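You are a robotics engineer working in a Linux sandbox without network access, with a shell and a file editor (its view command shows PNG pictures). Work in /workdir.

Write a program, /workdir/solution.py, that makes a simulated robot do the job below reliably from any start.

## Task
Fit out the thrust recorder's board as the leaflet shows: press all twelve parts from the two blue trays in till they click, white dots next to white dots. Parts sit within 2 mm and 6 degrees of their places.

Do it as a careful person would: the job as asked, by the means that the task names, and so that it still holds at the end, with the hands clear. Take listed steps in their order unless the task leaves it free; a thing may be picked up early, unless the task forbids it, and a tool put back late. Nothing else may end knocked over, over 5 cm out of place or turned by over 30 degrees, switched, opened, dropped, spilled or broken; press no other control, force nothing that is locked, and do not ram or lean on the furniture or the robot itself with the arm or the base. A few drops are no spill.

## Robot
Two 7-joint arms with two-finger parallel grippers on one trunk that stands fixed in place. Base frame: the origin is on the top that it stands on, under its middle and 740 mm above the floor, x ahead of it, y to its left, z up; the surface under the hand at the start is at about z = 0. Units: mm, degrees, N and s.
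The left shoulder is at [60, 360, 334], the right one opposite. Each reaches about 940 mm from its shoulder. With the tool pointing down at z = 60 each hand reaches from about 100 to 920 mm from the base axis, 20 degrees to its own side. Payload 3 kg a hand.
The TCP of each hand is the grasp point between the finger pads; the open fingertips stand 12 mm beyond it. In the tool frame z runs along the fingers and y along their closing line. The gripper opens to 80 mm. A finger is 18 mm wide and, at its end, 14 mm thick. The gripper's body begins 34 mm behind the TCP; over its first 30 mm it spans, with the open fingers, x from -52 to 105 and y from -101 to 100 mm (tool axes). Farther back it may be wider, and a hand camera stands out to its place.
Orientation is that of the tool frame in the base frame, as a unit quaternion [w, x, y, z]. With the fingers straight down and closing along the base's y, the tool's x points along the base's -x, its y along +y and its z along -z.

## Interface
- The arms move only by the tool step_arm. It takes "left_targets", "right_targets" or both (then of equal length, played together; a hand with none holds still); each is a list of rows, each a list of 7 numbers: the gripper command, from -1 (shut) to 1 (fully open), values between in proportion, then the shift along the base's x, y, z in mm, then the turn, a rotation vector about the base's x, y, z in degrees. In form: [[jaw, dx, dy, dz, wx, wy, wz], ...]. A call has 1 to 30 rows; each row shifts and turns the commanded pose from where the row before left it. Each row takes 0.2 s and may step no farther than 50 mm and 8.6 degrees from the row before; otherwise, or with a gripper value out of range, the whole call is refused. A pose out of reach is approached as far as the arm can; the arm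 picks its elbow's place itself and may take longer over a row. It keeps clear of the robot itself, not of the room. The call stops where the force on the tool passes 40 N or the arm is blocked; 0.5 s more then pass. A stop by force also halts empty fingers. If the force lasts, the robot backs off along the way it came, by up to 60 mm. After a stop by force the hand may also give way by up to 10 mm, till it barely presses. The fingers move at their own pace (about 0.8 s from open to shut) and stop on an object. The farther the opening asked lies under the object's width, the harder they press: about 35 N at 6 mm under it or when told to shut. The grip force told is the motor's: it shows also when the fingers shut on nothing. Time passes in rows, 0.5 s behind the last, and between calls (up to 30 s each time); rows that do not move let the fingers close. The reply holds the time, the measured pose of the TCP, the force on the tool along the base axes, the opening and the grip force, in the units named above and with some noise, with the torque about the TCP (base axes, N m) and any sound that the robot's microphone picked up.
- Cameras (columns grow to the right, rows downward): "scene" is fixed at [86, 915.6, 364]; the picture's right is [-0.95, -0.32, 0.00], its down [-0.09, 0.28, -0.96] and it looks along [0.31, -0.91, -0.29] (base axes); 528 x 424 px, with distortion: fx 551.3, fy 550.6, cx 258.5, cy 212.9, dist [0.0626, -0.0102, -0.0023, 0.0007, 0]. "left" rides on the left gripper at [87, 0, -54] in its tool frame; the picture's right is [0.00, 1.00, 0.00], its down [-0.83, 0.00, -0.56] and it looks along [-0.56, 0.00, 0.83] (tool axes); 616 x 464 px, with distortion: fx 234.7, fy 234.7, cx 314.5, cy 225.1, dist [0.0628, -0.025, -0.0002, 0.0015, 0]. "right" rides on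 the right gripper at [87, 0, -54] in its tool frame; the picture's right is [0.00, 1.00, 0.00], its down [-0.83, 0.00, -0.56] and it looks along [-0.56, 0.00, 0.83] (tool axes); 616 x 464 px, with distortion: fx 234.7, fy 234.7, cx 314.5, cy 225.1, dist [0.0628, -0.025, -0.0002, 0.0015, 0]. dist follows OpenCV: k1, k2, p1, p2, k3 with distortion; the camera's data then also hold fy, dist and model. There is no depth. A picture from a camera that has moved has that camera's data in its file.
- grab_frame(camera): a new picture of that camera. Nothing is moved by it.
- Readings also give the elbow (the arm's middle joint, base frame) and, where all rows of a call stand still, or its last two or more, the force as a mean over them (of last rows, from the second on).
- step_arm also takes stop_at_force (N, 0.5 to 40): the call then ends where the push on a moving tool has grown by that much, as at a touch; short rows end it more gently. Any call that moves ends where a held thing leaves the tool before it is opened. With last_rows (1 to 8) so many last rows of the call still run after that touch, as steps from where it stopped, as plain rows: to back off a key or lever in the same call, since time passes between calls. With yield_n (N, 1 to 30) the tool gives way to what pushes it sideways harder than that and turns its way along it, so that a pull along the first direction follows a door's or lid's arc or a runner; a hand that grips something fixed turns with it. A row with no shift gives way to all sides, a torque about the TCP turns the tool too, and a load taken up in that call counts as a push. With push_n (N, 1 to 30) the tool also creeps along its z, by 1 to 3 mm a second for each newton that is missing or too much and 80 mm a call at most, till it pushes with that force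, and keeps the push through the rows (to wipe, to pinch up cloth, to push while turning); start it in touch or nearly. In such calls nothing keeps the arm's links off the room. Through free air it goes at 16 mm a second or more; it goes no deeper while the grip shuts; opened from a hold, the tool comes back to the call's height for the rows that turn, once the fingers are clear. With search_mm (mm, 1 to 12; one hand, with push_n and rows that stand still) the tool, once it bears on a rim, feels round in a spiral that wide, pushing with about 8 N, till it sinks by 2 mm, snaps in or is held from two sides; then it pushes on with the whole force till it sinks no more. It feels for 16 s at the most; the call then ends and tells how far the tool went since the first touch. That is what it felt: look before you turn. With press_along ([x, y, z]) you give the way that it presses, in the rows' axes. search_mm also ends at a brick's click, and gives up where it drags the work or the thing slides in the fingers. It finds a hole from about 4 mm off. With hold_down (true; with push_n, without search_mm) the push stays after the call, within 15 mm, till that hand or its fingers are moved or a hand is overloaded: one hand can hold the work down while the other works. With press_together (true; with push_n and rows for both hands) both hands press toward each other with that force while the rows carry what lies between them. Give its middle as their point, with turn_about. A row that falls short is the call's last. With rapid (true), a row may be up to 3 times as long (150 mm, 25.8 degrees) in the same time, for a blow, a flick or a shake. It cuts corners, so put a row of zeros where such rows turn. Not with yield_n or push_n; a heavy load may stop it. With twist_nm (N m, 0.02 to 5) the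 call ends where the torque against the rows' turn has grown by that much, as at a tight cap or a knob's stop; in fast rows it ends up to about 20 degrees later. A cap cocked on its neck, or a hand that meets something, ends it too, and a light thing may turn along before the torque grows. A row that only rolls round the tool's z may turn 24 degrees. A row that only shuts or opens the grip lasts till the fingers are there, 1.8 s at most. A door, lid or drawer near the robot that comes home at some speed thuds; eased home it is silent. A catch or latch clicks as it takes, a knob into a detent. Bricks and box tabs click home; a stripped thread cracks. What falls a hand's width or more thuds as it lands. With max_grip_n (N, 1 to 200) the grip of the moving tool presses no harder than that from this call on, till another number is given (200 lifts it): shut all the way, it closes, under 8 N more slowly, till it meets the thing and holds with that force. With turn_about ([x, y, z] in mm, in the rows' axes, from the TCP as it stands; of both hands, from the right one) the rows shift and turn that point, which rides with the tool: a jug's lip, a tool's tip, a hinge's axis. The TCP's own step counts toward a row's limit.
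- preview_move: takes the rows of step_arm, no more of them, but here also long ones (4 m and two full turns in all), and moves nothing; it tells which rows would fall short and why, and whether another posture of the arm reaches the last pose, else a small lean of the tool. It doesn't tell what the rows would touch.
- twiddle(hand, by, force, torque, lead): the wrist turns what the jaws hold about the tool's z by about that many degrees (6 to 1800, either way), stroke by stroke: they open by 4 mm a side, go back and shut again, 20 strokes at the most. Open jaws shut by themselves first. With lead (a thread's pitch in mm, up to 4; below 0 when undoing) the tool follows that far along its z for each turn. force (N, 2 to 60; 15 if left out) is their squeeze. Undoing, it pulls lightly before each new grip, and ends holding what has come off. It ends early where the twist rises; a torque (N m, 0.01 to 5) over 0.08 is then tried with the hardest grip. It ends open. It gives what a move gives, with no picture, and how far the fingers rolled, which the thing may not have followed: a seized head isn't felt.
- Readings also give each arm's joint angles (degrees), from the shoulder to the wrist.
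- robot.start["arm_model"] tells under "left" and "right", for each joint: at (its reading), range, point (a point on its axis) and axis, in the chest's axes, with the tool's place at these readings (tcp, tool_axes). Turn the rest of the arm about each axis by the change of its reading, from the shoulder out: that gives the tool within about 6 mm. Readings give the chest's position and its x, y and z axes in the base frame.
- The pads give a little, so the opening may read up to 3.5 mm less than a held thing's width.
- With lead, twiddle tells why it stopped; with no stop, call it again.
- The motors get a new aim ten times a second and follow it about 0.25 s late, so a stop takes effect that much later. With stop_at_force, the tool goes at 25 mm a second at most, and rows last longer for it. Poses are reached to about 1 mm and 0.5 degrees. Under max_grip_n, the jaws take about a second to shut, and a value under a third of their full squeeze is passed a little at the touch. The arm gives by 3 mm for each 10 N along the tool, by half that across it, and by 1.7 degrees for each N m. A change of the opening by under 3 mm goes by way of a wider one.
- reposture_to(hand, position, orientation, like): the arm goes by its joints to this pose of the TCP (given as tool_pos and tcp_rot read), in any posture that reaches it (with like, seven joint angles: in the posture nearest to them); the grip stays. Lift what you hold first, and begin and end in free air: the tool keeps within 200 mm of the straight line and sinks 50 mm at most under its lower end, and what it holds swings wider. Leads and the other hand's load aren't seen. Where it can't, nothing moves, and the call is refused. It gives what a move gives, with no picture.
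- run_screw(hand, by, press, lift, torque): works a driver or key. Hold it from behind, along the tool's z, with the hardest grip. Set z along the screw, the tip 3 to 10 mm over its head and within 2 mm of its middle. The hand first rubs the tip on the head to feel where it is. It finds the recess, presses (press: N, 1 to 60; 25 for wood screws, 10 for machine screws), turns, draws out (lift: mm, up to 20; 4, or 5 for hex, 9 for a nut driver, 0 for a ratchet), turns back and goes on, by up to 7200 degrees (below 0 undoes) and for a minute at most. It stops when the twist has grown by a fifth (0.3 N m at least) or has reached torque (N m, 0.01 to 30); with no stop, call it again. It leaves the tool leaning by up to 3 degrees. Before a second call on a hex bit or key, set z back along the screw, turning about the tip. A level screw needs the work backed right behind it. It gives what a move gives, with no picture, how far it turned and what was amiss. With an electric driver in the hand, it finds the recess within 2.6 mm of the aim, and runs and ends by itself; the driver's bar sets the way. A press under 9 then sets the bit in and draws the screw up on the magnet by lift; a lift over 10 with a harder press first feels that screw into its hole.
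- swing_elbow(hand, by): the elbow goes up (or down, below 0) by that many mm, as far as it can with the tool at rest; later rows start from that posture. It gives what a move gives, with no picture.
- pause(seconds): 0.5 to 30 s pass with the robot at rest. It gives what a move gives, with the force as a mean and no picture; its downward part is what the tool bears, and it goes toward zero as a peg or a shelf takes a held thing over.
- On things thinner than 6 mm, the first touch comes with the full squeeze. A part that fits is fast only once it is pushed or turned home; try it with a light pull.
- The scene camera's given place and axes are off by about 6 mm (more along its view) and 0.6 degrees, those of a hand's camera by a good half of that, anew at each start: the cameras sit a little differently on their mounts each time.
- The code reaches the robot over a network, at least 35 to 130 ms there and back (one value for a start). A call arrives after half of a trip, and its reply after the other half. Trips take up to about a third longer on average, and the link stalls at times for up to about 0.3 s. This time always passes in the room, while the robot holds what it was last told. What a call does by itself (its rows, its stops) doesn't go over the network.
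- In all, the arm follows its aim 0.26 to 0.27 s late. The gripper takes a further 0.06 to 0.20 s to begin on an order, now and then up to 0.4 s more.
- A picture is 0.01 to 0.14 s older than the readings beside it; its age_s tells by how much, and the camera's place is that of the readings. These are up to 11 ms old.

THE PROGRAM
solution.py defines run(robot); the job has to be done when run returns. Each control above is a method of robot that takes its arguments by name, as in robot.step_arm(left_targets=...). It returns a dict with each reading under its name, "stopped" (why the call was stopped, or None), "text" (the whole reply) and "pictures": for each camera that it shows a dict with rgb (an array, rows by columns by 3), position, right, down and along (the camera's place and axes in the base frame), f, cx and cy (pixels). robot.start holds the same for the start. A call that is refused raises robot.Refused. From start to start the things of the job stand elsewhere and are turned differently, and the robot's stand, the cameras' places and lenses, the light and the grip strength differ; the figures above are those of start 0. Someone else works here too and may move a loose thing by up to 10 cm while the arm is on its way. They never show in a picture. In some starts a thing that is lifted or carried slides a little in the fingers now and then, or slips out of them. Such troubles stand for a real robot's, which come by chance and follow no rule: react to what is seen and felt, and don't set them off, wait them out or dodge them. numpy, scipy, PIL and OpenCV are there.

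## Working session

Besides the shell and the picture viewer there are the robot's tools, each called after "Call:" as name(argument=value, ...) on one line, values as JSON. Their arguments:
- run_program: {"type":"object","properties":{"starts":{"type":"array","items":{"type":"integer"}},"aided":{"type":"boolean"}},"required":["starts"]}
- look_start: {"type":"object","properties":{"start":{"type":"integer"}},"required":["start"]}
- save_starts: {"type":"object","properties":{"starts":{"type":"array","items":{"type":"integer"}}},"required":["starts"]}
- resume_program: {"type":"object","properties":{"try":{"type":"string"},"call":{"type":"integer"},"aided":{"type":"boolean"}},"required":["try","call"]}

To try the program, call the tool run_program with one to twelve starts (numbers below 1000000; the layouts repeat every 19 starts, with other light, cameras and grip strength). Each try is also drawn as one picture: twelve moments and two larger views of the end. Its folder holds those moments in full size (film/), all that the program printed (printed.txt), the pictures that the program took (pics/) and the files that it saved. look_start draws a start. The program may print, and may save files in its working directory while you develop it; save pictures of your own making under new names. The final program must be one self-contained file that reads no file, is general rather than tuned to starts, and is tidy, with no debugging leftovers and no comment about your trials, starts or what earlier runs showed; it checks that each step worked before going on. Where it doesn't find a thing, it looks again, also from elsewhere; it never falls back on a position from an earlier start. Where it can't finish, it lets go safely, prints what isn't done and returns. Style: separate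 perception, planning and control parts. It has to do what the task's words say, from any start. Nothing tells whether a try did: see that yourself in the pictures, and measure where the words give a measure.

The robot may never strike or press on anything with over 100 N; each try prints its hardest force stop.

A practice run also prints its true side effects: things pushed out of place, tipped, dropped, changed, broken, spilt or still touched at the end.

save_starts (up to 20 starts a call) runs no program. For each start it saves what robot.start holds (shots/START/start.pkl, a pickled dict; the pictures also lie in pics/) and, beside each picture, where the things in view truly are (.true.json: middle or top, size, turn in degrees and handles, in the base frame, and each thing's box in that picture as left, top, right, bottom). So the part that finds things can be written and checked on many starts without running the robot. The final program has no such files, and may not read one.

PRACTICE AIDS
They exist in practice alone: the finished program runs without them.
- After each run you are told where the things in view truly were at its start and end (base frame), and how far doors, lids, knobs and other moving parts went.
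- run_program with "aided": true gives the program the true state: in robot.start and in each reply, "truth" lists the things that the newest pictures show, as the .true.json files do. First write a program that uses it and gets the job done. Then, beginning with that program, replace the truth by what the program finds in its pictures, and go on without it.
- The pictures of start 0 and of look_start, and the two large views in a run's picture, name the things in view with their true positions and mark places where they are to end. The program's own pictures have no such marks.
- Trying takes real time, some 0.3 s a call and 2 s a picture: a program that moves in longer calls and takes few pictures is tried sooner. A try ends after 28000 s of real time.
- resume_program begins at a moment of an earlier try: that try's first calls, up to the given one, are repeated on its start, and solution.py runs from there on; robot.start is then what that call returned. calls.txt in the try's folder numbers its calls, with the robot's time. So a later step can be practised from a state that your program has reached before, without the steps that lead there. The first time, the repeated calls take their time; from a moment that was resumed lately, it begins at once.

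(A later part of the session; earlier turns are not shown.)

```bash
cd /workdir; cat src/m_room.py src/d_view.py
```

```text
# ======================================================================================================================
# Planning: what stands where
# ======================================================================================================================

class Boxes:
    """A set of boxes, each with its middle, its axes (as columns) and its half sizes."""

    def __init__(self, middles=(), axes=(), halves=()):
        self.middles, self.halves = np.reshape(middles, (-1, 3)), np.reshape(halves, (-1, 3))
        self.axes = np.reshape(axes, (-1, 3, 3))
        self.extents = np.einsum('nij,nj->ni', abs(self.axes), self.halves)

    @classmethod
    def between(cls, low, high, margin=0.):
        low, high = np.reshape(low, (-1, 3)), np.reshape(high, (-1, 3))
        return cls((low + high) / 2, [np.eye(3)] * len(low), (high - low) / 2 + margin)

    @classmethod
    def round(cls, shape, margin=0.):
        return cls.between(shape.low, shape.high, margin)

    @classmethod
    def column(cls, place, radius, z0, z1, count=3):
        return cls([[*place[:2], (z0 + z1) / 2]] * count, [rot(Z * 180 * step / count) for step in range(count)],
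                   [[radius, radius * np.tan(np.pi / 2 / count), (z1 - z0) / 2]] * count)

    @classmethod
    def rod(cls, start, end, radius=2.):
        return cls((start + end) / 2, least_turn(Z, end - start), [radius, radius, norm(end - start) / 2])

    def at(self, *poses):
        """The set at a pose, or a copy of it at each of several."""
        return Boxes([pose(self.middles) for pose in poses], [pose.R @ self.axes for pose in poses],
                     [self.halves] * len(poses))

    def __add__(self, other):
        return Boxes(*(np.concatenate(pair) for pair in zip((self.middles, self.axes, self.halves),
                                                            (other.middles, other.axes, other.halves))))

    def bottom(self):
        return float((self.middles - self.extents)[:, 2].min())

    def distances(self, points):
        """How far each of the points is from the nearest box."""
        inside = points.reshape(1, -1, 3) @ self.axes - self.middles[:, None] @ self.axes
        return np.linalg.norm(np.maximum(abs(inside) - self.halves[:, None], 0), axis=2).min(0).reshape(points.shape[:-1])

    def gap(self, other, enough=10.):
        """A lower bound of the distance between the two sets, up to `enough`; below zero where they overlap."""
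        apart = abs(self.middles[:, None] - other.middles) - self.extents[:, None] - other.extents
        i, j = np.nonzero(apart.max(2) < enough)
        if not len(i):
            return enough
        one, two = self.axes[i].transpose(0, 2, 1), other.axes[j].transpose(0, 2, 1)
        lines = np.concatenate([one, two, np.cross(one[:, :, None], two[:, None]).reshape(-1, 9, 3)], axis=1)
        lengths = np.linalg.norm(lines, axis=2)
        gaps = (abs(lines @ (self.middles[i] - other.middles[j])[..., None])
                - abs(lines @ self.axes[i]) @ self.halves[i][..., None]
                - abs(lines @ other.axes[j]) @ other.halves[j][..., None])[..., 0]
        return min(enough, float(np.where(lengths > .05, gaps / np.maximum(lengths, .05), -np.inf).max(1).min()))


SHOULDERS = {'left': np.array([60., 360, 334]), 'right': np.array([60., -360, 334])}
# The trunk and the columns under the shoulders, with the margin that the robot keeps round them.
ROBOT_BOXES = sum((Boxes.column(shoulder, radius, z0, z1, 8) for shoulder in SHOULDERS.values()
                   for radius, z0, z1 in ((85, 0, 400), (102, 40, 90))), Boxes.between([-100, -50, 0], [50, 50, 900]))
HAND_BOXES = Boxes.round(Shape(HAND_SOLIDS), 2.) + Boxes.round(Shape(WRIST_SOLIDS), 5.)
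FAR_HALF = Boxes.between([545, -2000, 0], [2000, 2000, 300])  # kept clear of till it is known what stands there
CLUTTER_HEIGHT = 80.


@functools.lru_cache(maxsize=None)
def hand_boxes(opening):
    return Boxes.round(Shape(finger_solids(opening))) + HAND_BOXES


def boxes_over(mask, chart, height, band=10):
    """Boxes of one height that cover a mask on a chart."""
    lows, highs = [], []
    for column in range(0, mask.shape[1], band):
        steps = np.flatnonzero(np.diff(np.r_[0, mask[:, column:column + band].any(1), 0]))
        for start, end in steps.reshape(-1, 2):
            used = column + np.flatnonzero(mask[start:end, column:column + band].any(0))
            lows.append(chart.places([used[0], start]))
            highs.append(chart.places([used[-1], end], height))
    return Boxes.between(lows, highs, 5.)


def standing_bounds(shape):
    """The bounds of what stands up from the deck in a socket's shape."""
    tall = shape.high[:, 2] > DECK_Z
    return shape.low[tall].min(0), shape.high[tall].max(0)


class Part:
    """A loose part: at first only a place and the kinds that it may be, after a close look its kind and pose."""

    def __init__(self, kinds, place, is_likely=True):
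        self.kinds, self.place, self.is_likely = kinds, place, is_likely
        self.pose, self.views = None, []

    @property
    def kind(self):
        return self.kinds[0]

    def identify(self, kind, pose, views):
        self.kinds, self.place, self.is_likely = (kind,), pose(kind.shape.middle), True
        self.pose, self.views = pose, views

    def forget(self, shift=0.):
        self.place, self.pose, self.views = self.place + shift * FLAT[:3], None, []

    def is_piece_of(self, other):
        """Whether this is only a spot on another part that has been looked at closely."""
        if other is self or other.pose is None or (self.pose and self.kind.radius >= other.kind.radius):
            return False
        return Boxes.column(self.place, 1, self.place[2] - 3, self.place[2] + 3).gap(other.boxes()) < 0

    def boxes(self):
        if self.pose is None:
            return Boxes.column(self.place, max(kind.radius for kind in self.kinds) + 2, 0, 26)
        return Boxes.between(*self.kind.shape.bounds, .3).at(self.pose)


class Scene:
    """All that is known about the table."""

    def __init__(self):
        self.board, self.leaflet, self.seated = None, None, []
        self.trays, self.parts = [], []
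        self.free_span = np.array([-500., 500])  # between which y there is no wall; at first only what the robot fills
        self.standing, self.small = FAR_HALF, Boxes()

    @property
    def bulky(self):
        right, left = self.free_span
        walls = Boxes.between([[-900, left, 0], [-900, right - 500, 0]], [[900, left + 500, 2000], [900, right, 2000]])
        return ROBOT_BOXES + walls + self.standing

    def note_room(self, right, left):
        self.free_span = np.array([min(self.free_span[0], right), max(self.free_span[1], left)])

    def note_leaflet(self, overview, margin):
        self.leaflet = overview.find_leaflet()
        self.standing = (Boxes.round(LEAFLET, margin).at(self.leaflet @ LEAFLET_LEAN)
                         + Boxes.between([LEAFLET_DEPTH + 15, -2000, 0], [600, 2000, 2000]).at(self.leaflet))

    def note_all(self, overview):
        """Takes in all that a new survey shows."""
        self.note_leaflet(overview, 4.)
        self.trays = overview.find_trays()
        self.small = Boxes()
        for tray in self.trays:
            stands, pose = overview.find_stands(tray)
            self.small += Boxes.between(TRAY.low[1:], TRAY.high[1:], .3).at(tray) + Boxes.round(stands, .3).at(pose)
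        leaflet = grow(overview.covered_by(LEAFLET, self.leaflet @ LEAFLET_LEAN, 10), 2)
        board = grow(overview.footprint(BOARD_BASE, self.board), 2)
        trays = [grow(overview.footprint(TRAY, tray), 5) for tray in self.trays]
        bulk, clutter = overview.find_clutter(np.any([leaflet, grow(board, 5)] + trays, axis=0))
        self.standing += boxes_over(clutter, overview.chart, CLUTTER_HEIGHT)
        self.note_room(*overview.find_table())
        weight = np.select([leaflet | bulk, grow(clutter, 5), board], [0, .2, .5], 1)
        self.parts = []  # so that the parts known so far aren't taken for background
        found = sorted(overview.find_parts(weight, self.known(), self.seated), key=first, reverse=True)
        self.parts = [Part(kinds, place, is_likely) for strength, kinds, place, is_likely in found
                      if strength > (.08 if is_likely else .2) and ROBOT_BOXES.distances(place) > 14]

    def note_part(self, part, finding, views):
        """Takes in a close look at a part. If it seems to lie about on the floor, it most likely does."""
        kind, pose = finding.kind, finding.pose
        height = lowest(kind, pose) - self.floor_at(pose(kind.shape.middle))
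        part.identify(kind, pose.shifted(-.7 * height * Z * (height < 2.5)), views)
        self.parts = [one for one in self.parts if not any(one.is_piece_of(other) for other in self.parts)]

    def known(self, without=None):
        """The shapes and poses of the board and of the parts that have been looked at closely, but for one part."""
        seated = [socket for socket in self.seated if socket is not without]
        return ([(shape, self.board) for shape in [BOARD_BASE, DECK] + board_shapes(seated)]
                + [(part.kind.shape, part.pose) for part in self.parts if part.pose and part is not without])

    def obstacles(self, without=None):
        """All that a hand must keep clear of, but for one part or socket. The table and the trays' floors are left out."""
        boxes = self.bulky + self.small
        if self.board:
            bounds = np.array([BOARD_BASE.bounds] + [standing_bounds(shape) for socket, shape
                                                     in zip(SOCKETS, board_shapes(self.seated)) if socket is not without])
            boxes += Boxes.between(bounds[:, 0], bounds[:, 1]).at(self.board)
        return sum((part.boxes() for part in self.parts if part.is_likely and part is not without), boxes)

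    def is_at_seat(self, kind, pose, socket):
        """Whether a part at this pose stands in a socket, be it home or not."""
        seat = self.board @ socket.seat
        return norm((pose.p - seat.p)[:2]) < 2.5 and kind.turn_between(pose, seat) < MOST_TURN + 2 * (kind is KNOB)

    def floor_at(self, place):
        """The height of what a part at this place would stand on."""
        def is_over(shape, pose):
            return bool((abs(pose.inv()(place)[:2]) < shape.bounds[1, :2]).all())

        on_tray = any(is_over(TRAY, tray) for tray in self.trays)
        return self.board.p[2] + (DECK_Z if is_over(BOARD_BASE, self.board) else TRAY_FLOOR_Z if on_tray else 0)


# ======================================================================================================================
# Planning: ways for the hands
# ======================================================================================================================

DOWN = np.diag([-1., 1, -1])
WRIST_MIDDLE, WRIST_RANGE = {'left': -45., 'right': 45.}, 160.
NEAREST_REACH, FARTHEST_REACH = 252., 790.


def side_of(hand):
    return np.sign(SHOULDERS[hand][1])


def other_hand(hand):
    return 'left' if hand == 'right' else 'right'


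def hand_turn(yaw, tilt=0., roll=0.):
    """The tool's axes: fingers down, tilted with the camera's side down, rolled with one finger down, and turned."""
    return rot(Z * yaw) @ rot(X * roll) @ rot(-Y * tilt) @ DOWN


def yaw_of(pose):
    return heading(pose.R[:, 1]) - 90


def bearing(hand, point):
    return heading(point - SHOULDERS[hand])


def wrist_turn(hand, pose):
    """How far the wrist is turned from the middle of its range."""
    return wrap(yaw_of(pose) - bearing(hand, pose.p) - WRIST_MIDDLE[hand])


def radius_of(hand, pose):
    """How far the wrist stands out from the shoulder, as seen from above."""
    return norm((pose.p - 200 * pose.R[:, 2] - SHOULDERS[hand])[:2])


def strain(hand, pose):
    """How awkward a pose is for an arm: nothing in the middle of its reach, infinite beyond it."""
    radius, turn = radius_of(hand, pose), abs(wrist_turn(hand, pose))
    if not NEAREST_REACH < radius < FARTHEST_REACH or turn > WRIST_RANGE or pose.p[0] < 30:
        return np.inf
    return (turn / 130) ** 4 + max(0, 310 - radius) / 30 + max(0, radius - 560) / 100


def easiest_strain(hand, place):
    return min(3., strain(hand, Pose(place, hand_turn(bearing(hand, place) + WRIST_MIDDLE[hand]))))


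def straight(start, marks, pace=25., turn=8.):
    """Poses, close together, on the straight ways from mark to mark."""
    poses = []
    for mark in marks:
        twist = start.twist_to(mark)
        count = int(np.ceil(max(norm(twist[:3]) / pace, norm(twist[3:]) / turn, 1)))
        poses += [start.nudged(twist * step / count) for step in range(1, count + 1)]
        start = mark
    return poses


def tops(hand, pose, height):
    """The poses at a height that a hand may rise to: straight up, back along its fingers, or away from the shoulders."""
    rise = height - pose.p[2]
    if rise < 3:
        return [pose]
    away = pose
    for name, shoulder in SHOULDERS.items():
        out = (away.p - 200 * away.R[:, 2] - shoulder) * FLAT[:3]
        away = away.shifted(unit(out) * max(0, (330 if name == hand else 240) - norm(out)))
    return [top.at_height(height) for top in (pose, pose @ Pose(-rise * Z), away)]


class Navigator:
    """Finds ways for an arm. Near the table its tool glides straight; higher up the arm swings by its joints."""

    HEIGHTS = (110., 200., 330.)  # from where swings start and where they end
    DETOURS = (np.random.default_rng(0).normal(size=(60, 7)) * np.linspace(0, 32, 60)[:, None]
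               * [1, 1, .5, 1, .5, 1, .5])

    def __init__(self, hand, linkage, body, obstacles, bulky):
        self.hand, self.linkage, self.body, self.obstacles, self.bulky = hand, linkage, body, obstacles, bulky

    def hand_room(self, poses):
        boxes = self.body.at(*poses)
        return min(boxes.gap(self.obstacles, 21.), boxes.bottom() - 20)

    def link_room(self, postures):
        balls = self.linkage.balls(postures)
        return np.minimum(self.bulky.distances(balls), balls[..., 2] - 15).min(1) - self.linkage.LINK_RADIUS

    def margins(self, postures):
        """For each posture: the room for its links, the play of its joints and its agility."""
        return np.c_[self.link_room(postures), self.linkage.play(postures), self.linkage.agility(postures)]

    def hand_gets_through(self, start, marks):
        """Whether the hand keeps 8 mm clear on a glide, or else as clear as at its ends."""
        needed = min(8., self.hand_room([start]) - .5, self.hand_room(marks[-1:]) - .5)
        return self.hand_room(straight(start, marks, 15., 4.)) > needed

    def glide(self, postures, start, marks):
        """What those of the postures come to in which the arm can follow its tool from mark to mark."""
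        postures = np.reshape(postures, (-1, 7))
        if not len(postures):
            return postures
        needed, are_fine = np.minimum(self.margins(postures) - [3, 1, .01], [0, 1, .06]), True
< truncated lines 314-321 >
...st = start.twist_to(goal)
        if norm(twist[:3]) < 130 and norm(twist[3:]) < 50:
            for marks in ([goal], [pose.at_height(max(pose.p[2], 85)) for pose in (start, goal)] + [goal]):
                if self.hand_gets_through(start, marks) and len(self.glide(posture, start, [*marks, *onward])):
                    yield marks

    def exits(self, posture, start, height):
        """Glides up to a height."""
        for top in tops(self.hand, start, height):
            if top is not start and self.hand_gets_through(start, [top]) and len(self.glide(posture, start, [top])):
                yield [top]

    def entries(self, goal, onward, height):
        """Postures at a height from which the arm can glide down to a goal and on from there; the easiest first."""
        end, *back = [goal, *onward][::-1]
        postures = self.linkage.postures_for(end)
        if len(postures):
            postures = postures[(self.margins(postures) > [4, 2, .07]).all(1)]
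            postures = postures[np.argsort(self.linkage.awkwardness(postures))]
        easy, cramped = [], []  # the robot seldom swings to where a joint is near its end, or the hand near its body
        for top in tops(self.hand, goal, height):
            if not easy and self.hand_gets_through(goal, [top]):
                is_roomy = self.body.at(top).gap(ROBOT_BOXES, 21.) > 20
                for posture in self.glide(postures, end, back + [top]):
                    (easy if is_roomy and self.linkage.play(posture) > 11 else cramped).append(posture)
        return unlike(easy + cramped)

    def can_swing(self, one, two):
        """Whether all keeps clear as the joints go evenly from one posture to another, and the tool doesn't stray far."""
        postures = np.linspace(one, two, int(abs(two - one).max() / 3) + 3)
        tools = self.linkage.tools(postures)
        places, rooms = np.array([tool.p for tool in tools]), self.link_room(postures)
        strays = np.linalg.norm(places - np.linspace(places[0], places[-1], len(places)), axis=1)
        return (strays.max() < 170 and places[:, 2].min() > places[[0, -1], 2].min() - 30
                and rooms.min() > min(10, rooms[[0, -1]].min() - 2)
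                and self.hand_room(tools) > min(20, self.hand_room([tools[0], tools[-1]]) - 1))

    def swings(self, one, two):
        """The postures by which the arm can swing from one posture to another; none if no way is found."""
        if self.can_swing(one, two):
            return [two]
        stops = (one + two) / 2 + self.DETOURS
        for stop in stops[(self.margins(stops) > [10, 5, .05]).all(1)]:
            if self.hand_room(self.linkage.tools(stop)) > 20 and self.can_swing(one, stop) and self.can_swing(stop, two):
                return [stop, two]
        return []


def unlike(postures):
    """The first few of the postures that differ clearly from each other."""
    kept = []
    for posture in postures:
        if len(kept) < 3 and all(abs(posture - other).max() > 20 for other in kept):
            kept.append(posture)
    return kept


# ======================================================================================================================
# Perception: pictures, and fitting shapes to them
# ======================================================================================================================

def blur(image, sigma):
    return cv2.GaussianBlur(image, (0, 0), sigma, borderType=cv2.BORDER_REPLICATE).reshape(image.shape)


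def grow(mask, radius):
    kernel = cv2.getStructuringElement(cv2.MORPH_ELLIPSE, (2 * radius + 1, 2 * radius + 1))
    return cv2.dilate(mask.astype(np.uint8), kernel) > 0


def fill_in(image, known):
    """The image with its unknown pixels replaced by the nearby known ones."""
    weight = known.astype(np.float32)[..., None]
    both = np.concatenate([image * weight, weight], axis=2)
    size = (both.shape[1], both.shape[0])
    wide = cv2.resize(blur(cv2.resize(both, None, fx=.25, fy=.25, interpolation=cv2.INTER_AREA), 2.), size)
    mix = blur(both, 1.5) + 3e-3 * wide + 1e-6 * both.mean((0, 1))
    return mix[..., :3] / np.maximum(mix[..., 3:], 1e-12)


def camera_of(picture):
    u, _, vt = np.linalg.svd(np.array([picture['right'], picture['down'], picture['along']], float).T)
    return Pose(picture['position'], u @ vt)


class View:
    """A hand's picture freed of lens distortion. `eye` is the camera's pose on the tool, `clear` the usable pixels."""

    lens_maps = {}

    def __init__(self, picture, hand, tool, eye):
        self.hand, self.tool, self.camera = hand, tool, tool @ eye
        self.focal = np.array([picture['f'], picture.get('fy', picture['f'])])
        self.centre = np.array([picture['cx'], picture['cy']])
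        self.size = picture['rgb'].shape[:2]
        lens = (*self.focal, *self.centre, *picture.get('dist', np.zeros(5)), *self.size)
        if lens not in self.lens_maps:
            matrix = np.array([[lens[0], 0, lens[2]], [0, lens[1], lens[3]], [0, 0, 1]])
            self.lens_maps[lens] = cv2.initUndistortRectifyMap(matrix, np.array(lens[4:9]), None, matrix,
                                                               self.size[::-1], cv2.CV_32FC1)
        across, down = self.lens_maps[lens]
        self.rgb = cv2.remap(np.ascontiguousarray(picture['rgb']), across, down, cv2.INTER_CUBIC,
                             borderMode=cv2.BORDER_REPLICATE).astype(np.float32) / 255
        self.clear = self.whole = (across > 1) & (across < self.size[1] - 2) & (down > 1) & (down < self.size[0] - 2)

    def mounted(self, eye):
        """The same view, with the camera at another place on the tool."""
        view = copy.copy(self)
        view.camera = self.tool @ eye
        return view

    def without(self, shape, pose):
        """The same view, with a shape masked out."""
        view = copy.copy(self)
        view.clear = self.clear & ~grow(self.outline(shape, pose), 4)
        return view

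    def colour_cast(self):
        """How the camera tints each colour, judged by the table, which must fill much of the view."""
        hues = (self.rgb + 1e-3) / (self.rgb[..., 1:2] + 1e-3) / WOOD_HUE
        return np.median(hues[self.clear & (abs(np.log(hues)) < .25).all(2)], axis=0)

    def unmasked(self):
        view = copy.copy(self)
        view.clear = self.whole
        return view

    def depth(self, points):
        return (np.asarray(points, float) - self.camera.p) @ self.camera.R[:, 2]

    def project(self, points):
        local = (np.asarray(points, float) - self.camera.p) @ self.camera.R
        return local[..., :2] / np.maximum(local[..., 2:], 1.) * self.focal + self.centre

    def rays(self, pixels):
        """Directions through the pixels, scaled to a depth of one."""
        flat = (np.asarray(pixels, float) - self.centre) / self.focal
        return np.concatenate([flat, np.ones(flat.shape[:-1] + (1,))], axis=-1) @ self.camera.R.T

    def on_level(self, pixels, z):
        rays = self.rays(pixels)
        return self.camera.p + rays * ((z - self.camera.p[2]) / np.minimum(rays[..., 2:], -1e-3))

    def sees(self, points):
        """Which of the points fall on usable pixels."""
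        u, v = np.moveaxis(np.round(self.project(points)).astype(int), -1, 0)
        inside = (self.depth(points) > 20) & (u >= 0) & (u < self.size[1]) & (v >= 0) & (v < self.size[0])
        return inside & self.clear[np.clip(v, 0, self.size[0] - 1), np.clip(u, 0, self.size[1] - 1)]

    def outline(self, shape, pose):
        """The pixels that a shape covers."""
        mask = np.zeros(self.size, np.uint8)
        for low, high in zip(shape.low, shape.high):
            corners = pose(list(itertools.product(*zip(low, high))))
            corners = corners[self.depth(corners) > 5]
            if len(corners) > 2:
                pixels = np.clip(self.project(corners), -9000, 9000)
                cv2.fillConvexPoly(mask, cv2.convexHull(np.round(pixels).astype(np.int32)), 1)
        return mask > 0


class Patch:
    """The piece of a view round one shape. It compares the picture with a drawing of the shape at a given pose."""

    SOFTNESS = .85
    OUTLIER = .07

    def __init__(self, view, shape, pose, margin=12, hidden=None):
        self.view, self.shape = view, shape
        corners = pose(shape.box)
        pixels = view.project(corners)
        self.origin = np.maximum(np.floor(pixels.min(0)) - margin, 0).astype(int)
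        end = np.minimum(np.ceil(pixels.max(0)) + margin, view.size[::-1]).astype(int)
        self.usable = bool(view.depth(corners).min() > 20 and (end - self.origin).min() > min(margin, 12) + 4)
        if self.usable:
            self.window = np.s_[self.origin[1]:end[1], self.origin[0]:end[0]]
            self.image = view.rgb[self.window]
            self.clear = view.clear[self.window] & (True if hidden is None else ~hidden[self.window])
            self.size = self.clear.shape
            self.usable = self.clear.mean() > .15

    def draw(self, pose, fine=1):
        pixels = self.view.project(pose(self.shape.corners)) - self.origin
        return self.shape.draw(pixels, pose.inv()(self.view.camera.p), self.size, fine)

    def cover(self, pose, fine=4):
        """The shades that are in view, and for each how much of each pixel it covers."""
        canvas = self.draw(pose, fine)
        rows, columns = np.nonzero(canvas)
        numbers = canvas[rows, columns]
        shades = np.flatnonzero(np.bincount(numbers, minlength=1))
        cells = ((rows // fine) * self.size[1] + columns // fine) * len(shades) + np.searchsorted(shades, numbers)
        counts = np.bincount(cells, minlength=self.clear.size * len(shades))
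        return shades - 1, counts.reshape(*self.size, len(shades)).astype(np.float32) / fine ** 2

    def compare(self, pose, coarse=0., fine=4):
        """Paints the drawing in the colours that suit the picture best; gives what is left over and the edges."""
        shades, cover = self.cover(pose, fine)
        if not len(shades):
            return None
        behind = fill_in(self.image, self.clear & ~grow(cover.sum(2) > .2, 2 + int(coarse)))
        image = blur(self.image, coarse) if coarse else self.image
        cover = blur(cover, np.hypot(self.SOFTNESS, coarse))
        alpha = cover.sum(2)
        used = (alpha > .01) & ~grow(~self.clear, 1 + int(coarse))
        weights, own = cover[used], (image - (1 - alpha[..., None]) * behind)[used]
        mean = (weights.T @ image[used] + 1e-3) / (weights.sum(0)[:, None] + 2e-3)
        colours = np.linalg.solve(weights.T @ weights + .2 * np.eye(len(shades)), weights.T @ own + .2 * mean)
        painted = cover @ np.clip(colours, 0, 1).astype(np.float32)
        edges = [np.gradient(painted, axis=k)[used] - np.gradient(alpha, axis=k)[used][:, None] * behind[used]
                 for k in (1, 0)]
        return used, own - painted[used], edges

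    def blotchiness(self, pose):
        """How unevenly the faces of the drawing are coloured in the picture. What lies behind the shape doesn't count."""
        cover = blur(self.cover(pose, 3)[1], self.SOFTNESS)
        inside = cover.sum(2) > .9
        weights, own = cover[inside], np.log(self.image[inside] + .1)
        colours = np.linalg.solve(weights.T @ weights + .05 * np.eye(weights.shape[1]),
                                  weights.T @ own + .05 * own.mean(0))
        return float(np.log1p(((own - weights @ colours) ** 2).sum(1) / .1 ** 2).mean())

    def surface(self, pose, rays):
        """Roughly where rays meet the shape, or pass it: their first points on the boxes round its solids."""
        eye, local = pose.inv()(self.view.camera.p), rays @ pose.R
        bulky = np.argsort(-np.prod(self.shape.high - self.shape.low, axis=1))[:4]
        steps = 1 / np.where(abs(local) < 1e-6, 1e-6, local)[:, None]
        one, two = (self.shape.low[bulky] - eye) * steps, (self.shape.high[bulky] - eye) * steps
        enter, leave = np.minimum(one, two).max(2), np.maximum(one, two).min(2)
        miss = np.maximum(enter - leave, 0)
        best = np.argmin(enter + 100 * miss, axis=1)
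        depth = np.take_along_axis(enter - miss / 2, best[:, None], 1)
        span = self.view.depth(pose(self.shape.box))
        return self.view.camera.p + rays * np.clip(depth, span.min(), span.max())

    def equations(self, pose, coarse=0.):
        """Normal equations for the twist of the shape that would make the drawing match the picture better."""
        compared = self.compare(pose, coarse, 2 if coarse else 4)
        if compared is None:
            return np.zeros((6, 6)), np.zeros(6)
        used, rest, (du, dv) = compared
        sharp = (du ** 2 + dv ** 2).sum(1) > 1e-4 / (1 + coarse) ** 2
        rest, du, dv = rest[sharp], du[sharp], dv[sharp]
        pixels = np.argwhere(used)[sharp, ::-1] + self.origin
        view = self.view
        points = self.surface(pose, view.rays(pixels))
        flat, axes = (pixels - view.centre) / view.focal, view.camera.R.T
        flows = [(axes[k] - flat[:, k:k + 1] * axes[2]) * (view.focal[k] / view.depth(points))[:, None] for k in (0, 1)]
        flows = [np.c_[flow, np.radians(np.cross(points - pose.p, flow))] for flow in flows]
        slopes = -(du[:, :, None] * flows[0][:, None] + dv[:, :, None] * flows[1][:, None])
        trust = 1 / np.sqrt(1 + (rest ** 2).sum(1) / self.OUTLIER ** 2) / .1 ** 2
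        weighted = (slopes * trust[:, None, None]).reshape(-1, 6)
        return weighted.T @ slopes.reshape(-1, 6), weighted.T @ rest.ravel()

    def guarded_equations(self, pose, coarse=0.):
        """The same, allowing for the shape being a little untrue: above all, one view says little about distance."""
        matrix, pull = self.equations(pose, coarse)
        middle = pose(self.shape.middle)
        ray, doubt, lever = middle - self.view.camera.p, np.diag([.1] * 3 + [1.] * 3) ** 2, np.eye(6)
        doubt[:3, :3] += np.outer(ray, ray) * .025 ** 2
        lever[:3, 3:] = np.radians(skew(middle - pose.p))
        damping = np.linalg.inv(np.eye(6) + matrix @ lever @ doubt @ lever.T)
        return damping @ matrix, damping @ pull


COARSE_TO_FINE = (2., 2., 2., 1., 1., 0., 0., 0., 0.)
FINE = (1., 0., 0., 0.)
FLAT = np.array([1, 1, 0, 0, 0, 1.])


def align(patches, pose, slack, steps=COARSE_TO_FINE, axes=np.eye(3)):
    """Moves a pose till its drawings match the patches. Slack is how far it may be off, along and about the axes."""
    frame = np.kron(np.eye(2), axes)
    stiffness = frame @ np.diag(1 / np.maximum(slack, 1e-3) ** 2) @ frame.T
    start = pose
    for coarse in steps:
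        sums = [patch.guarded_equations(pose, coarse) for patch in patches if patch.usable]
        matrix = stiffness + sum(s[0] for s in sums)
        step = np.linalg.solve(matrix, stiffness @ pose.twist_to(start) + sum(s[1] for s in sums))
        pose = pose.nudged(1.3 * step / max(1, norm(step[:3]) / 2, norm(step[3:]) / 8))
    return pose
```

```bash
cd /workdir; cat src/o_holds.py src/p_plans.py
```

```text
# ======================================================================================================================
# Planning: how to hold a part
# ======================================================================================================================

PLAYS = (4., 3., 2.)  # how much room each finger may be given as it comes down beside a part


class Hold:
    """A way to hold a part from one side: the tool's pose in its frame, the width held, the openings before and after."""

    def __init__(self, side, tool, least_width, width, play, cost):
        self.side, self.tool, self.cost = side, tool, cost
        self.least_width, self.width = least_width, width  # these differ where the fuse's blades may meet a finger
        self.opening, self.letting_go = int(round(width + 2 * play)), int(round(width + 4))


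def extent(kind, direction):
    """Half the size of a part's body along a direction of its own frame."""
    half = np.ptp(kind.body, axis=0) / 2
    if kind.is_round:
        return half[0] * norm(direction[:2]) + half[2] * abs(direction[2])
    return half @ abs(direction)


def upper_side(kind, pose):
    """The side of a part that faces up, as a direction in its own frame."""
    up = pose.R[2]
    if kind.is_round and abs(up[2]) < .7:
        return unit(up * [1, 1, 0])
    axis = abs(up * [1, 1, 1 + .6 * kind.is_flat]).argmax()
    return np.eye(3)[axis] * np.sign(up[axis])


def closing_lines(kind, side):
    """The directions in which the fingers can close when they come from that side."""
    if abs(side[2]) > .7:
        return [rot(Z * turn)[:, 1] for turn in range(0, 360, 15 if kind.is_round else 90)]
    return [np.cross(side, Z), np.cross(Z, side), Z, -Z]


def hold_at(kind, side, line, bite, slide=0., tilt=0., play=4., cost=0.):
    """Fingers that come from a side, close along a line and reach `bite` past the body's near face."""
    across = np.cross(side, line)
    turn = np.array([across, line, -side]).T @ rot(-Y * tilt)
    lowest_corner = FINGER_REACH * abs(turn[:, 2] @ side) + FINGER_WIDTH / 2 * abs(turn[:, 0] @ side)
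    place = (kind.body.mean(0) + side * (extent(kind, side) - bite + lowest_corner)
             + across * (slide - 9 * turn[:, 2] @ across))
    width = 2 * extent(kind, line)
    if abs(line[2]) > .7 and not kind.pins:
        place, width = place - Z * (kind.body[:, 2].mean() - kind.height / 2), kind.height
    return Hold(side, Pose(place, turn), 2 * extent(kind, line), width, play, cost)


def bites(kind, side, line=Y):
    """How far the fingers may reach down a part, the firmest first. They never squeeze on pins, which stick in the pads."""
    if abs(line[2]) > .7 and kind.pins:
        above_pins = extent(kind, side) - max(side[:2] @ pin[:2] for pin in kind.pins) - 1.8
        return [above_pins] * int(above_pins > 3)
    if kind.is_flat and abs(side[2]) > .7:
        return [3.4] if side[2] > 0 else [4.3, 2.6]
    full = 2 * extent(kind, side) - (1.5 if abs(side[2]) > .7 else .9)
    shallow = (9.5,) if kind.is_round and abs(side[2]) < .7 else (6.5, 3.8)
    return [min(full, 12.)] + [bite for bite in shallow if bite < full - 1]


def dot_cost(kind, side, line):
    """The buzzer can spin in the fingers, so it is best held with its dot toward the hand's camera."""
    return max(0, angle_between(BUZZER_DOT, np.cross(side, line)) - 25) / 35 if kind is BUZZER and side[2] > .7 else 0.


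def holds(kind, side, tilts, farthest):
    """The holds on a part from one side with these tilts, off its middle by so much at most; the best first."""
    found = []
    for line in closing_lines(kind, side):
        room = extent(kind, np.cross(side, line))
        steps = [step for step in (3, 6, 9, 13) if step <= min(farthest, room + 2 * (not kind.is_round))]
        slides = [0] + steps + [-step for step in steps]
        for (rank, bite), slide, tilt, play in itertools.product(enumerate(bites(kind, side, line)), slides, tilts, PLAYS):
            cost = (rank + abs(slide) / 4 + abs(tilt) / 12 + (4 - play) / 1.5 + 4 * (abs(line[2]) > .7)
                    + (extent(kind, line) > room + 1) * (2 if room < 4 else .5) + dot_cost(kind, side, line))
            deeper = kind.is_flat * (side[2] > .7) * min(abs(tilt) / 12, 3)
            found.append(hold_at(kind, side, line, bite + deeper, slide, tilt, play, cost))
    return sorted(found, key=lambda hold: hold.cost)


def handover_holds(kind, side):
    """Pairs of holds for turning a part pins-down: one hand has it from the given side, the other takes it from above."""
    pairs, half = [], extent(kind, Z)
    for line, flip, play in itertools.product(closing_lines(kind, side), (1, -1), PLAYS):
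        if abs(line[2]) > .7:
            continue
        cost = (4 - play) / 1.5 + dot_cost(kind, Z, flip * line) / 2
        if kind.is_flat:
            givers = [hold_at(kind, side, line, bite, play=play) for bite in bites(kind, side)] * int(side[2] < -.7)
            taker = hold_at(kind, Z, flip * np.cross(Z, line), bites(kind, Z)[0])
        else:
            taker = hold_at(kind, Z, flip * line, half - .5)
            if side[2] < -.7:
                givers = [hold_at(kind, side, line, half - 1, play=play)]
            else:
                camera_up = np.cross(side, line)[2]
                givers = [hold_at(kind, side, line, bites(kind, side)[0], -camera_up * (FINGER_WIDTH / 2 + 1), play=play)]
                cost += 2 * (camera_up > 0) + (taker.tool.R[:, 0] @ side > 0)
        for rank, giver in enumerate(givers):
            if HAND_BOXES.at(giver.tool).gap(HAND_BOXES.at(taker.tool)) > 2:
                giver.cost = cost + rank
                pairs.append((giver, taker))
    return sorted(pairs, key=lambda pair: pair[0].cost)


def meeting_poses(giver_hand, giver, taker):
    """Poses of a part in mid-air at which the two hands, leaning toward each other, could both hold it."""
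    one, two = -giver.tool.R[:, 2], -taker.tool.R[:, 2]
    toward = unit(one - two)
    if norm(one + two) > .5:
        ups, heights = [unit(one + two)], (140, 220)
    else:
        cameras = giver.tool.R[:, 0] + taker.tool.R[:, 0]
        ups, heights = [unit(cameras if norm(cameras) > .5 else giver.tool.R[:, 0]) * sign for sign in (1, -1)], (200, 300)
    for spin, z, x, up in itertools.product((0, 25, -25, 50, -50), heights, (400, 350, 300), ups):
        outward = rot(Z * spin) @ Y * side_of(giver_hand)
        turn = np.array([outward, Z, np.cross(outward, Z)]).T @ np.array([toward, up, np.cross(toward, up)])
        yield Pose([x, 0, z], turn)


# ======================================================================================================================
# Planning: what to do with a part. Each function gives its choices, the best first; the arm's reach is asked later.
# ======================================================================================================================

def approach(tool):
    """The poses by which a hand leaves a part that it has gripped: straight up, then back along its fingers."""
    lifted = tool.shifted(16 * Z)
    return [lifted, lifted.shifted(26 * unit(Z - tool.R[:, 2]))]


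def way_down(tool):
    """The poses by which a hand comes down to a part: from where it may come to any way, to where it grips."""
    return approach(tool)[::-1] + [tool]


def room_for(tool, opening, obstacles, floor=0.):
    """How much room the open hand has at a pose and on its way there; below zero if it would touch something."""
    body = hand_boxes(opening)
    if body.at(tool).bottom() < floor + .3:
        return -1.
    room = body.at(tool).gap(obstacles)
    return room if room < 0 else min([room] + [body.at(pose).gap(obstacles) for pose in approach(tool)])


def tightness(room):
    return np.inf if room < .4 else max(0., 3 - room) * .7


def pick_choices(scene, part, options):
    """Those of the holds that a hand can take on a part where it lies: (cost, hand, hold)."""
    obstacles, floor = scene.obstacles(part), lowest(part.kind, part.pose)
    choices, counts = [], collections.Counter()
    for hold in options:
        tool, turn = part.pose @ hold.tool, tuple(hold.tool.R.round(2).flat)
        strains = {hand: strain(hand, tool) for hand in SHOULDERS}
        if counts[turn] < 6 and min(strains.values()) < np.inf and tool.R[2, 2] < -.5:
            cost = hold.cost + tightness(room_for(tool, hold.opening, obstacles, floor))
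            if cost < np.inf and hand_boxes(round(hold.least_width)).at(tool).gap(obstacles) < 0:
                continue  # something stands between a finger and the part
            counts[turn] += cost < np.inf
            choices += [(cost + strains[hand], hand, hold) for hand in SHOULDERS if cost + strains[hand] < np.inf]
    return sorted(choices, key=first)


def one_of_each_turn(choices):
    """The best choice for each hand and each way of turning it."""
    best = {}
    for choice in sorted(choices, key=first):
        best.setdefault((choice[1], *choice[2].tool.R.round(2).flat), choice)
    return [choice[1:] for choice in best.values()]


def seat_choices(scene, socket, hand, grip, opening, coming_from=None):
    """The poses of the part, in the board's frame, at which a hand with that grip can seat it: (cost, pose)."""
    obstacles = scene.obstacles(socket)
    choices = []
    for spin in socket.kind.spins():
        seat = socket.seat @ Pose(R=spin)
        tool = scene.board @ seat @ grip.inv()
        cost = strain(hand, tool)
        if cost < np.inf:
            swing = abs(wrist_turn(hand, tool) - wrist_turn(hand, coming_from or tool))
            choices.append((cost + swing / 150 + tightness(room_for(tool, opening, obstacles) + .5), seat))
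    return sorted((choice for choice in choices if choice[0] < np.inf), key=first)


def direct_plans(scene, part, socket, liked):
    """Ways for one hand to take an upright part and seat it: (hand, hold, the tool's pose at the socket)."""
    plans = []
    for cost, hand, hold in pick_choices(scene, part, holds(part.kind, Z, (0, 12, -12), 3))[:60]:
        for more, seat in seat_choices(scene, socket, hand, hold.tool.inv(), hold.letting_go)[:1]:
            plans.append((cost + more + .7 * (hand != liked), hand, hold, scene.board @ seat @ hold.tool))
    return one_of_each_turn(plans)[:12]


def handover_plans(scene, part, socket):
    """Ways to turn a part pins-down between the hands: (first hand, its hold, the other's hold, where they meet, seats)."""
    pairs = dict(handover_holds(part.kind, upper_side(part.kind, part.pose)))
    obstacles, plans = scene.obstacles(part), []
    for cost, hand, giver in pick_choices(scene, part, list(pairs)):
        taker, other = pairs[giver], other_hand(hand)
        seats = seat_choices(scene, socket, other, taker.tool.inv(), taker.letting_go)[:1]
        if not seats and not (part.kind.is_flat or part.kind.is_round or part.kind is RELAY):
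            continue
        meetings = (meeting for meeting in meeting_poses(hand, giver, taker) if all(
            abs(wrist_turn(name, meeting @ hold.tool)) < WRIST_RANGE
            and (hand_boxes(hold.opening) + HAND_BOXES.at(Pose([-20, 0, -80]))).at(meeting @ hold.tool).gap(obstacles) > 8
            for name, hold in ((hand, giver), (other, taker))))
        ends = [scene.board @ seat @ taker.tool for _, seat in seats]
        for rank, meeting in enumerate(itertools.islice(meetings, 0, 24, 3)):
            plans.append((cost + (seats[0][0] if seats else 4) + rank, hand, giver, taker, meeting, ends))
    return [plan[1:] for plan in sorted(plans, key=first)[:40]]


def move_plans(scene, part):
    """Any way at all to take a part, so as to put it down where there is more room: (hand, hold)."""
    options = holds(part.kind, upper_side(part.kind, part.pose), (0, 12, -12, 22, -22, 33, -33, 45, -45, 56, -56), 13)
    return one_of_each_turn(pick_choices(scene, part, options))[:30]


def resting_tools(scene, hand, tool, kind, grip, hold):
    """Poses of the tool at which a held part lies level at a roomy place, with the side up that the hand came from."""
    rest = least_turn(hold.side, Z) if hold.side[2] > -.7 else rot(X * 180)
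    obstacles, spots = scene.obstacles(), []
    for x, y in itertools.product(range(190, 470, 20), range(-330, 340, 20)):
        spot = np.array([x, y + scene.board.p[1] / 2, 0.])
        if (Boxes.column(spot, kind.radius + 24, 0, 50) + Boxes.column(spot, 115, 55, 130)).gap(obstacles, 1.) > 0:
            spots.append((sum(easiest_strain(name, spot) for name in SHOULDERS) + norm((spot - tool.p)[:2]) / 300, spot))
    for _, spot in sorted(spots, key=first)[:40:4]:
        choices = []
        for turn in range(0, 360, 45):
            lying = Pose(R=rot(Z * (heading(scene.board.R[:, 0]) + turn)) @ rest)
            lying = lying.shifted(spot - lying(kind.shape.middle) * FLAT[:3] + Z * (scene.floor_at(spot) - lowest(kind, lying)))
            goal = lying @ grip.inv()
            if room_for(goal, hold.letting_go + 6, obstacles, -5) > 3:
                choices.append((strain(hand, goal) + abs(wrist_turn(hand, goal)) / 100 + abs(wrap(turn)) / 200, goal))
        yield from (goal for cost, goal in sorted(choices, key=first)[:2] if cost < np.inf)


def stands_on_edge(part):
    return part.kind.is_flat and abs(upper_side(part.kind, part.pose)[2]) < .7


def drag_shifts(part, obstacles):
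    """Short shifts that would tip a module off its edge, or bring a part to more room, away from the shoulders."""
    away = min(((part.place - shoulder) * FLAT[:3] for shoulder in SHOULDERS.values()), key=norm)
    shifts = []
    for turn in range(0, 360, 15):
        shift = rot(Z * turn) @ X * 28
        rooms = [part.boxes().at(Pose(share * shift)).gap(obstacles, 20.) for share in (0, .3, .6, 1)]
        onto_pins = -part.pose.R[:, 2] @ shift * stands_on_edge(part)
        if min(rooms[1:]) > min(rooms[0], 1.) - .5:
            shifts.append((rooms[-1] + unit(away) @ shift * (norm(away) < 270) + 4 * abs(onto_pins) + onto_pins, shift))
    return [shift for _, shift in sorted(shifts, key=first, reverse=True)]


def touches():
    """Ways to set the shut fingertips, or one open one, on something: (cost, opening, the tool's pose on the origin)."""
    for yaw, tilt, roll, finger in itertools.product(range(0, 360, 15), (0, 25, -25, -45, -56), (0, 12, -12, 25, -25),
                                                     (0, 1, -1)):
        turn, half = hand_turn(yaw, tilt, roll), FINGER_THICKNESS / (1 + abs(finger))
        tips = rectangle(FINGER_REACH * Z + finger * (FULL_OPENING / 2 + half) * Y, FINGER_WIDTH / 2 * X, half * Y) @ turn.T
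        if finger * turn[2, 1] < .01:
            yield (abs(tilt) / 15 + abs(roll) / 8 + abs(finger), FULL_OPENING * abs(finger),
                   Pose(-tips[tips[:, 2] < tips[:, 2].min() + 1].mean(0), turn))


def drag_plans(scene, part):
    """Ways to draw a part along under the fingertips: (hand, opening, the tool's pose on the part, the shift)."""
    obstacles = scene.obstacles(part)
    with_floors = obstacles + Boxes.between(TRAY.low[0], TRAY.high[0]).at(*scene.trays)
    middle = np.r_[part.pose(part.kind.body.mean(0))[:2], part.pose(part.kind.shape.corners)[:, 2].max()]
    plans, shifts = [], drag_shifts(part, obstacles)[:3]
    for (cost, opening, touch), (rank, shift), ahead in itertools.product(touches(), enumerate(shifts), (0, 3, 6)):
        tool = touch.shifted(middle + ahead * unit(shift))
        plans += [(cost + rank / 2 + ahead / 4 + strain(hand, tool), hand, opening, tool, shift) for hand in SHOULDERS]
    open_plans = ((hand, opening, tool, shift) for cost, hand, opening, tool, shift in sorted(plans, key=first)
                  if cost < np.inf and all(room_for(pose, opening, with_floors) > .5 for pose in (tool, tool.shifted(shift))))
    return itertools.islice(open_plans, 120)


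def pushing_tools(scene, socket, hand, top):
    """Poses at which the shut fingertips rest on the middle of a socket's place, at that height above the table."""
    obstacles, choices = scene.obstacles(socket), []
    for turn in range(0, 360, 90):
        tool = scene.board @ Pose([*socket.seat.p[:2], top + FINGER_REACH], hand_turn(turn))
        choices.append((strain(hand, tool) + tightness(room_for(tool, 0, obstacles)) + turn % 180 / 30, tool))
    return [tool for cost, tool in sorted(choices, key=first) if cost < np.inf]
```

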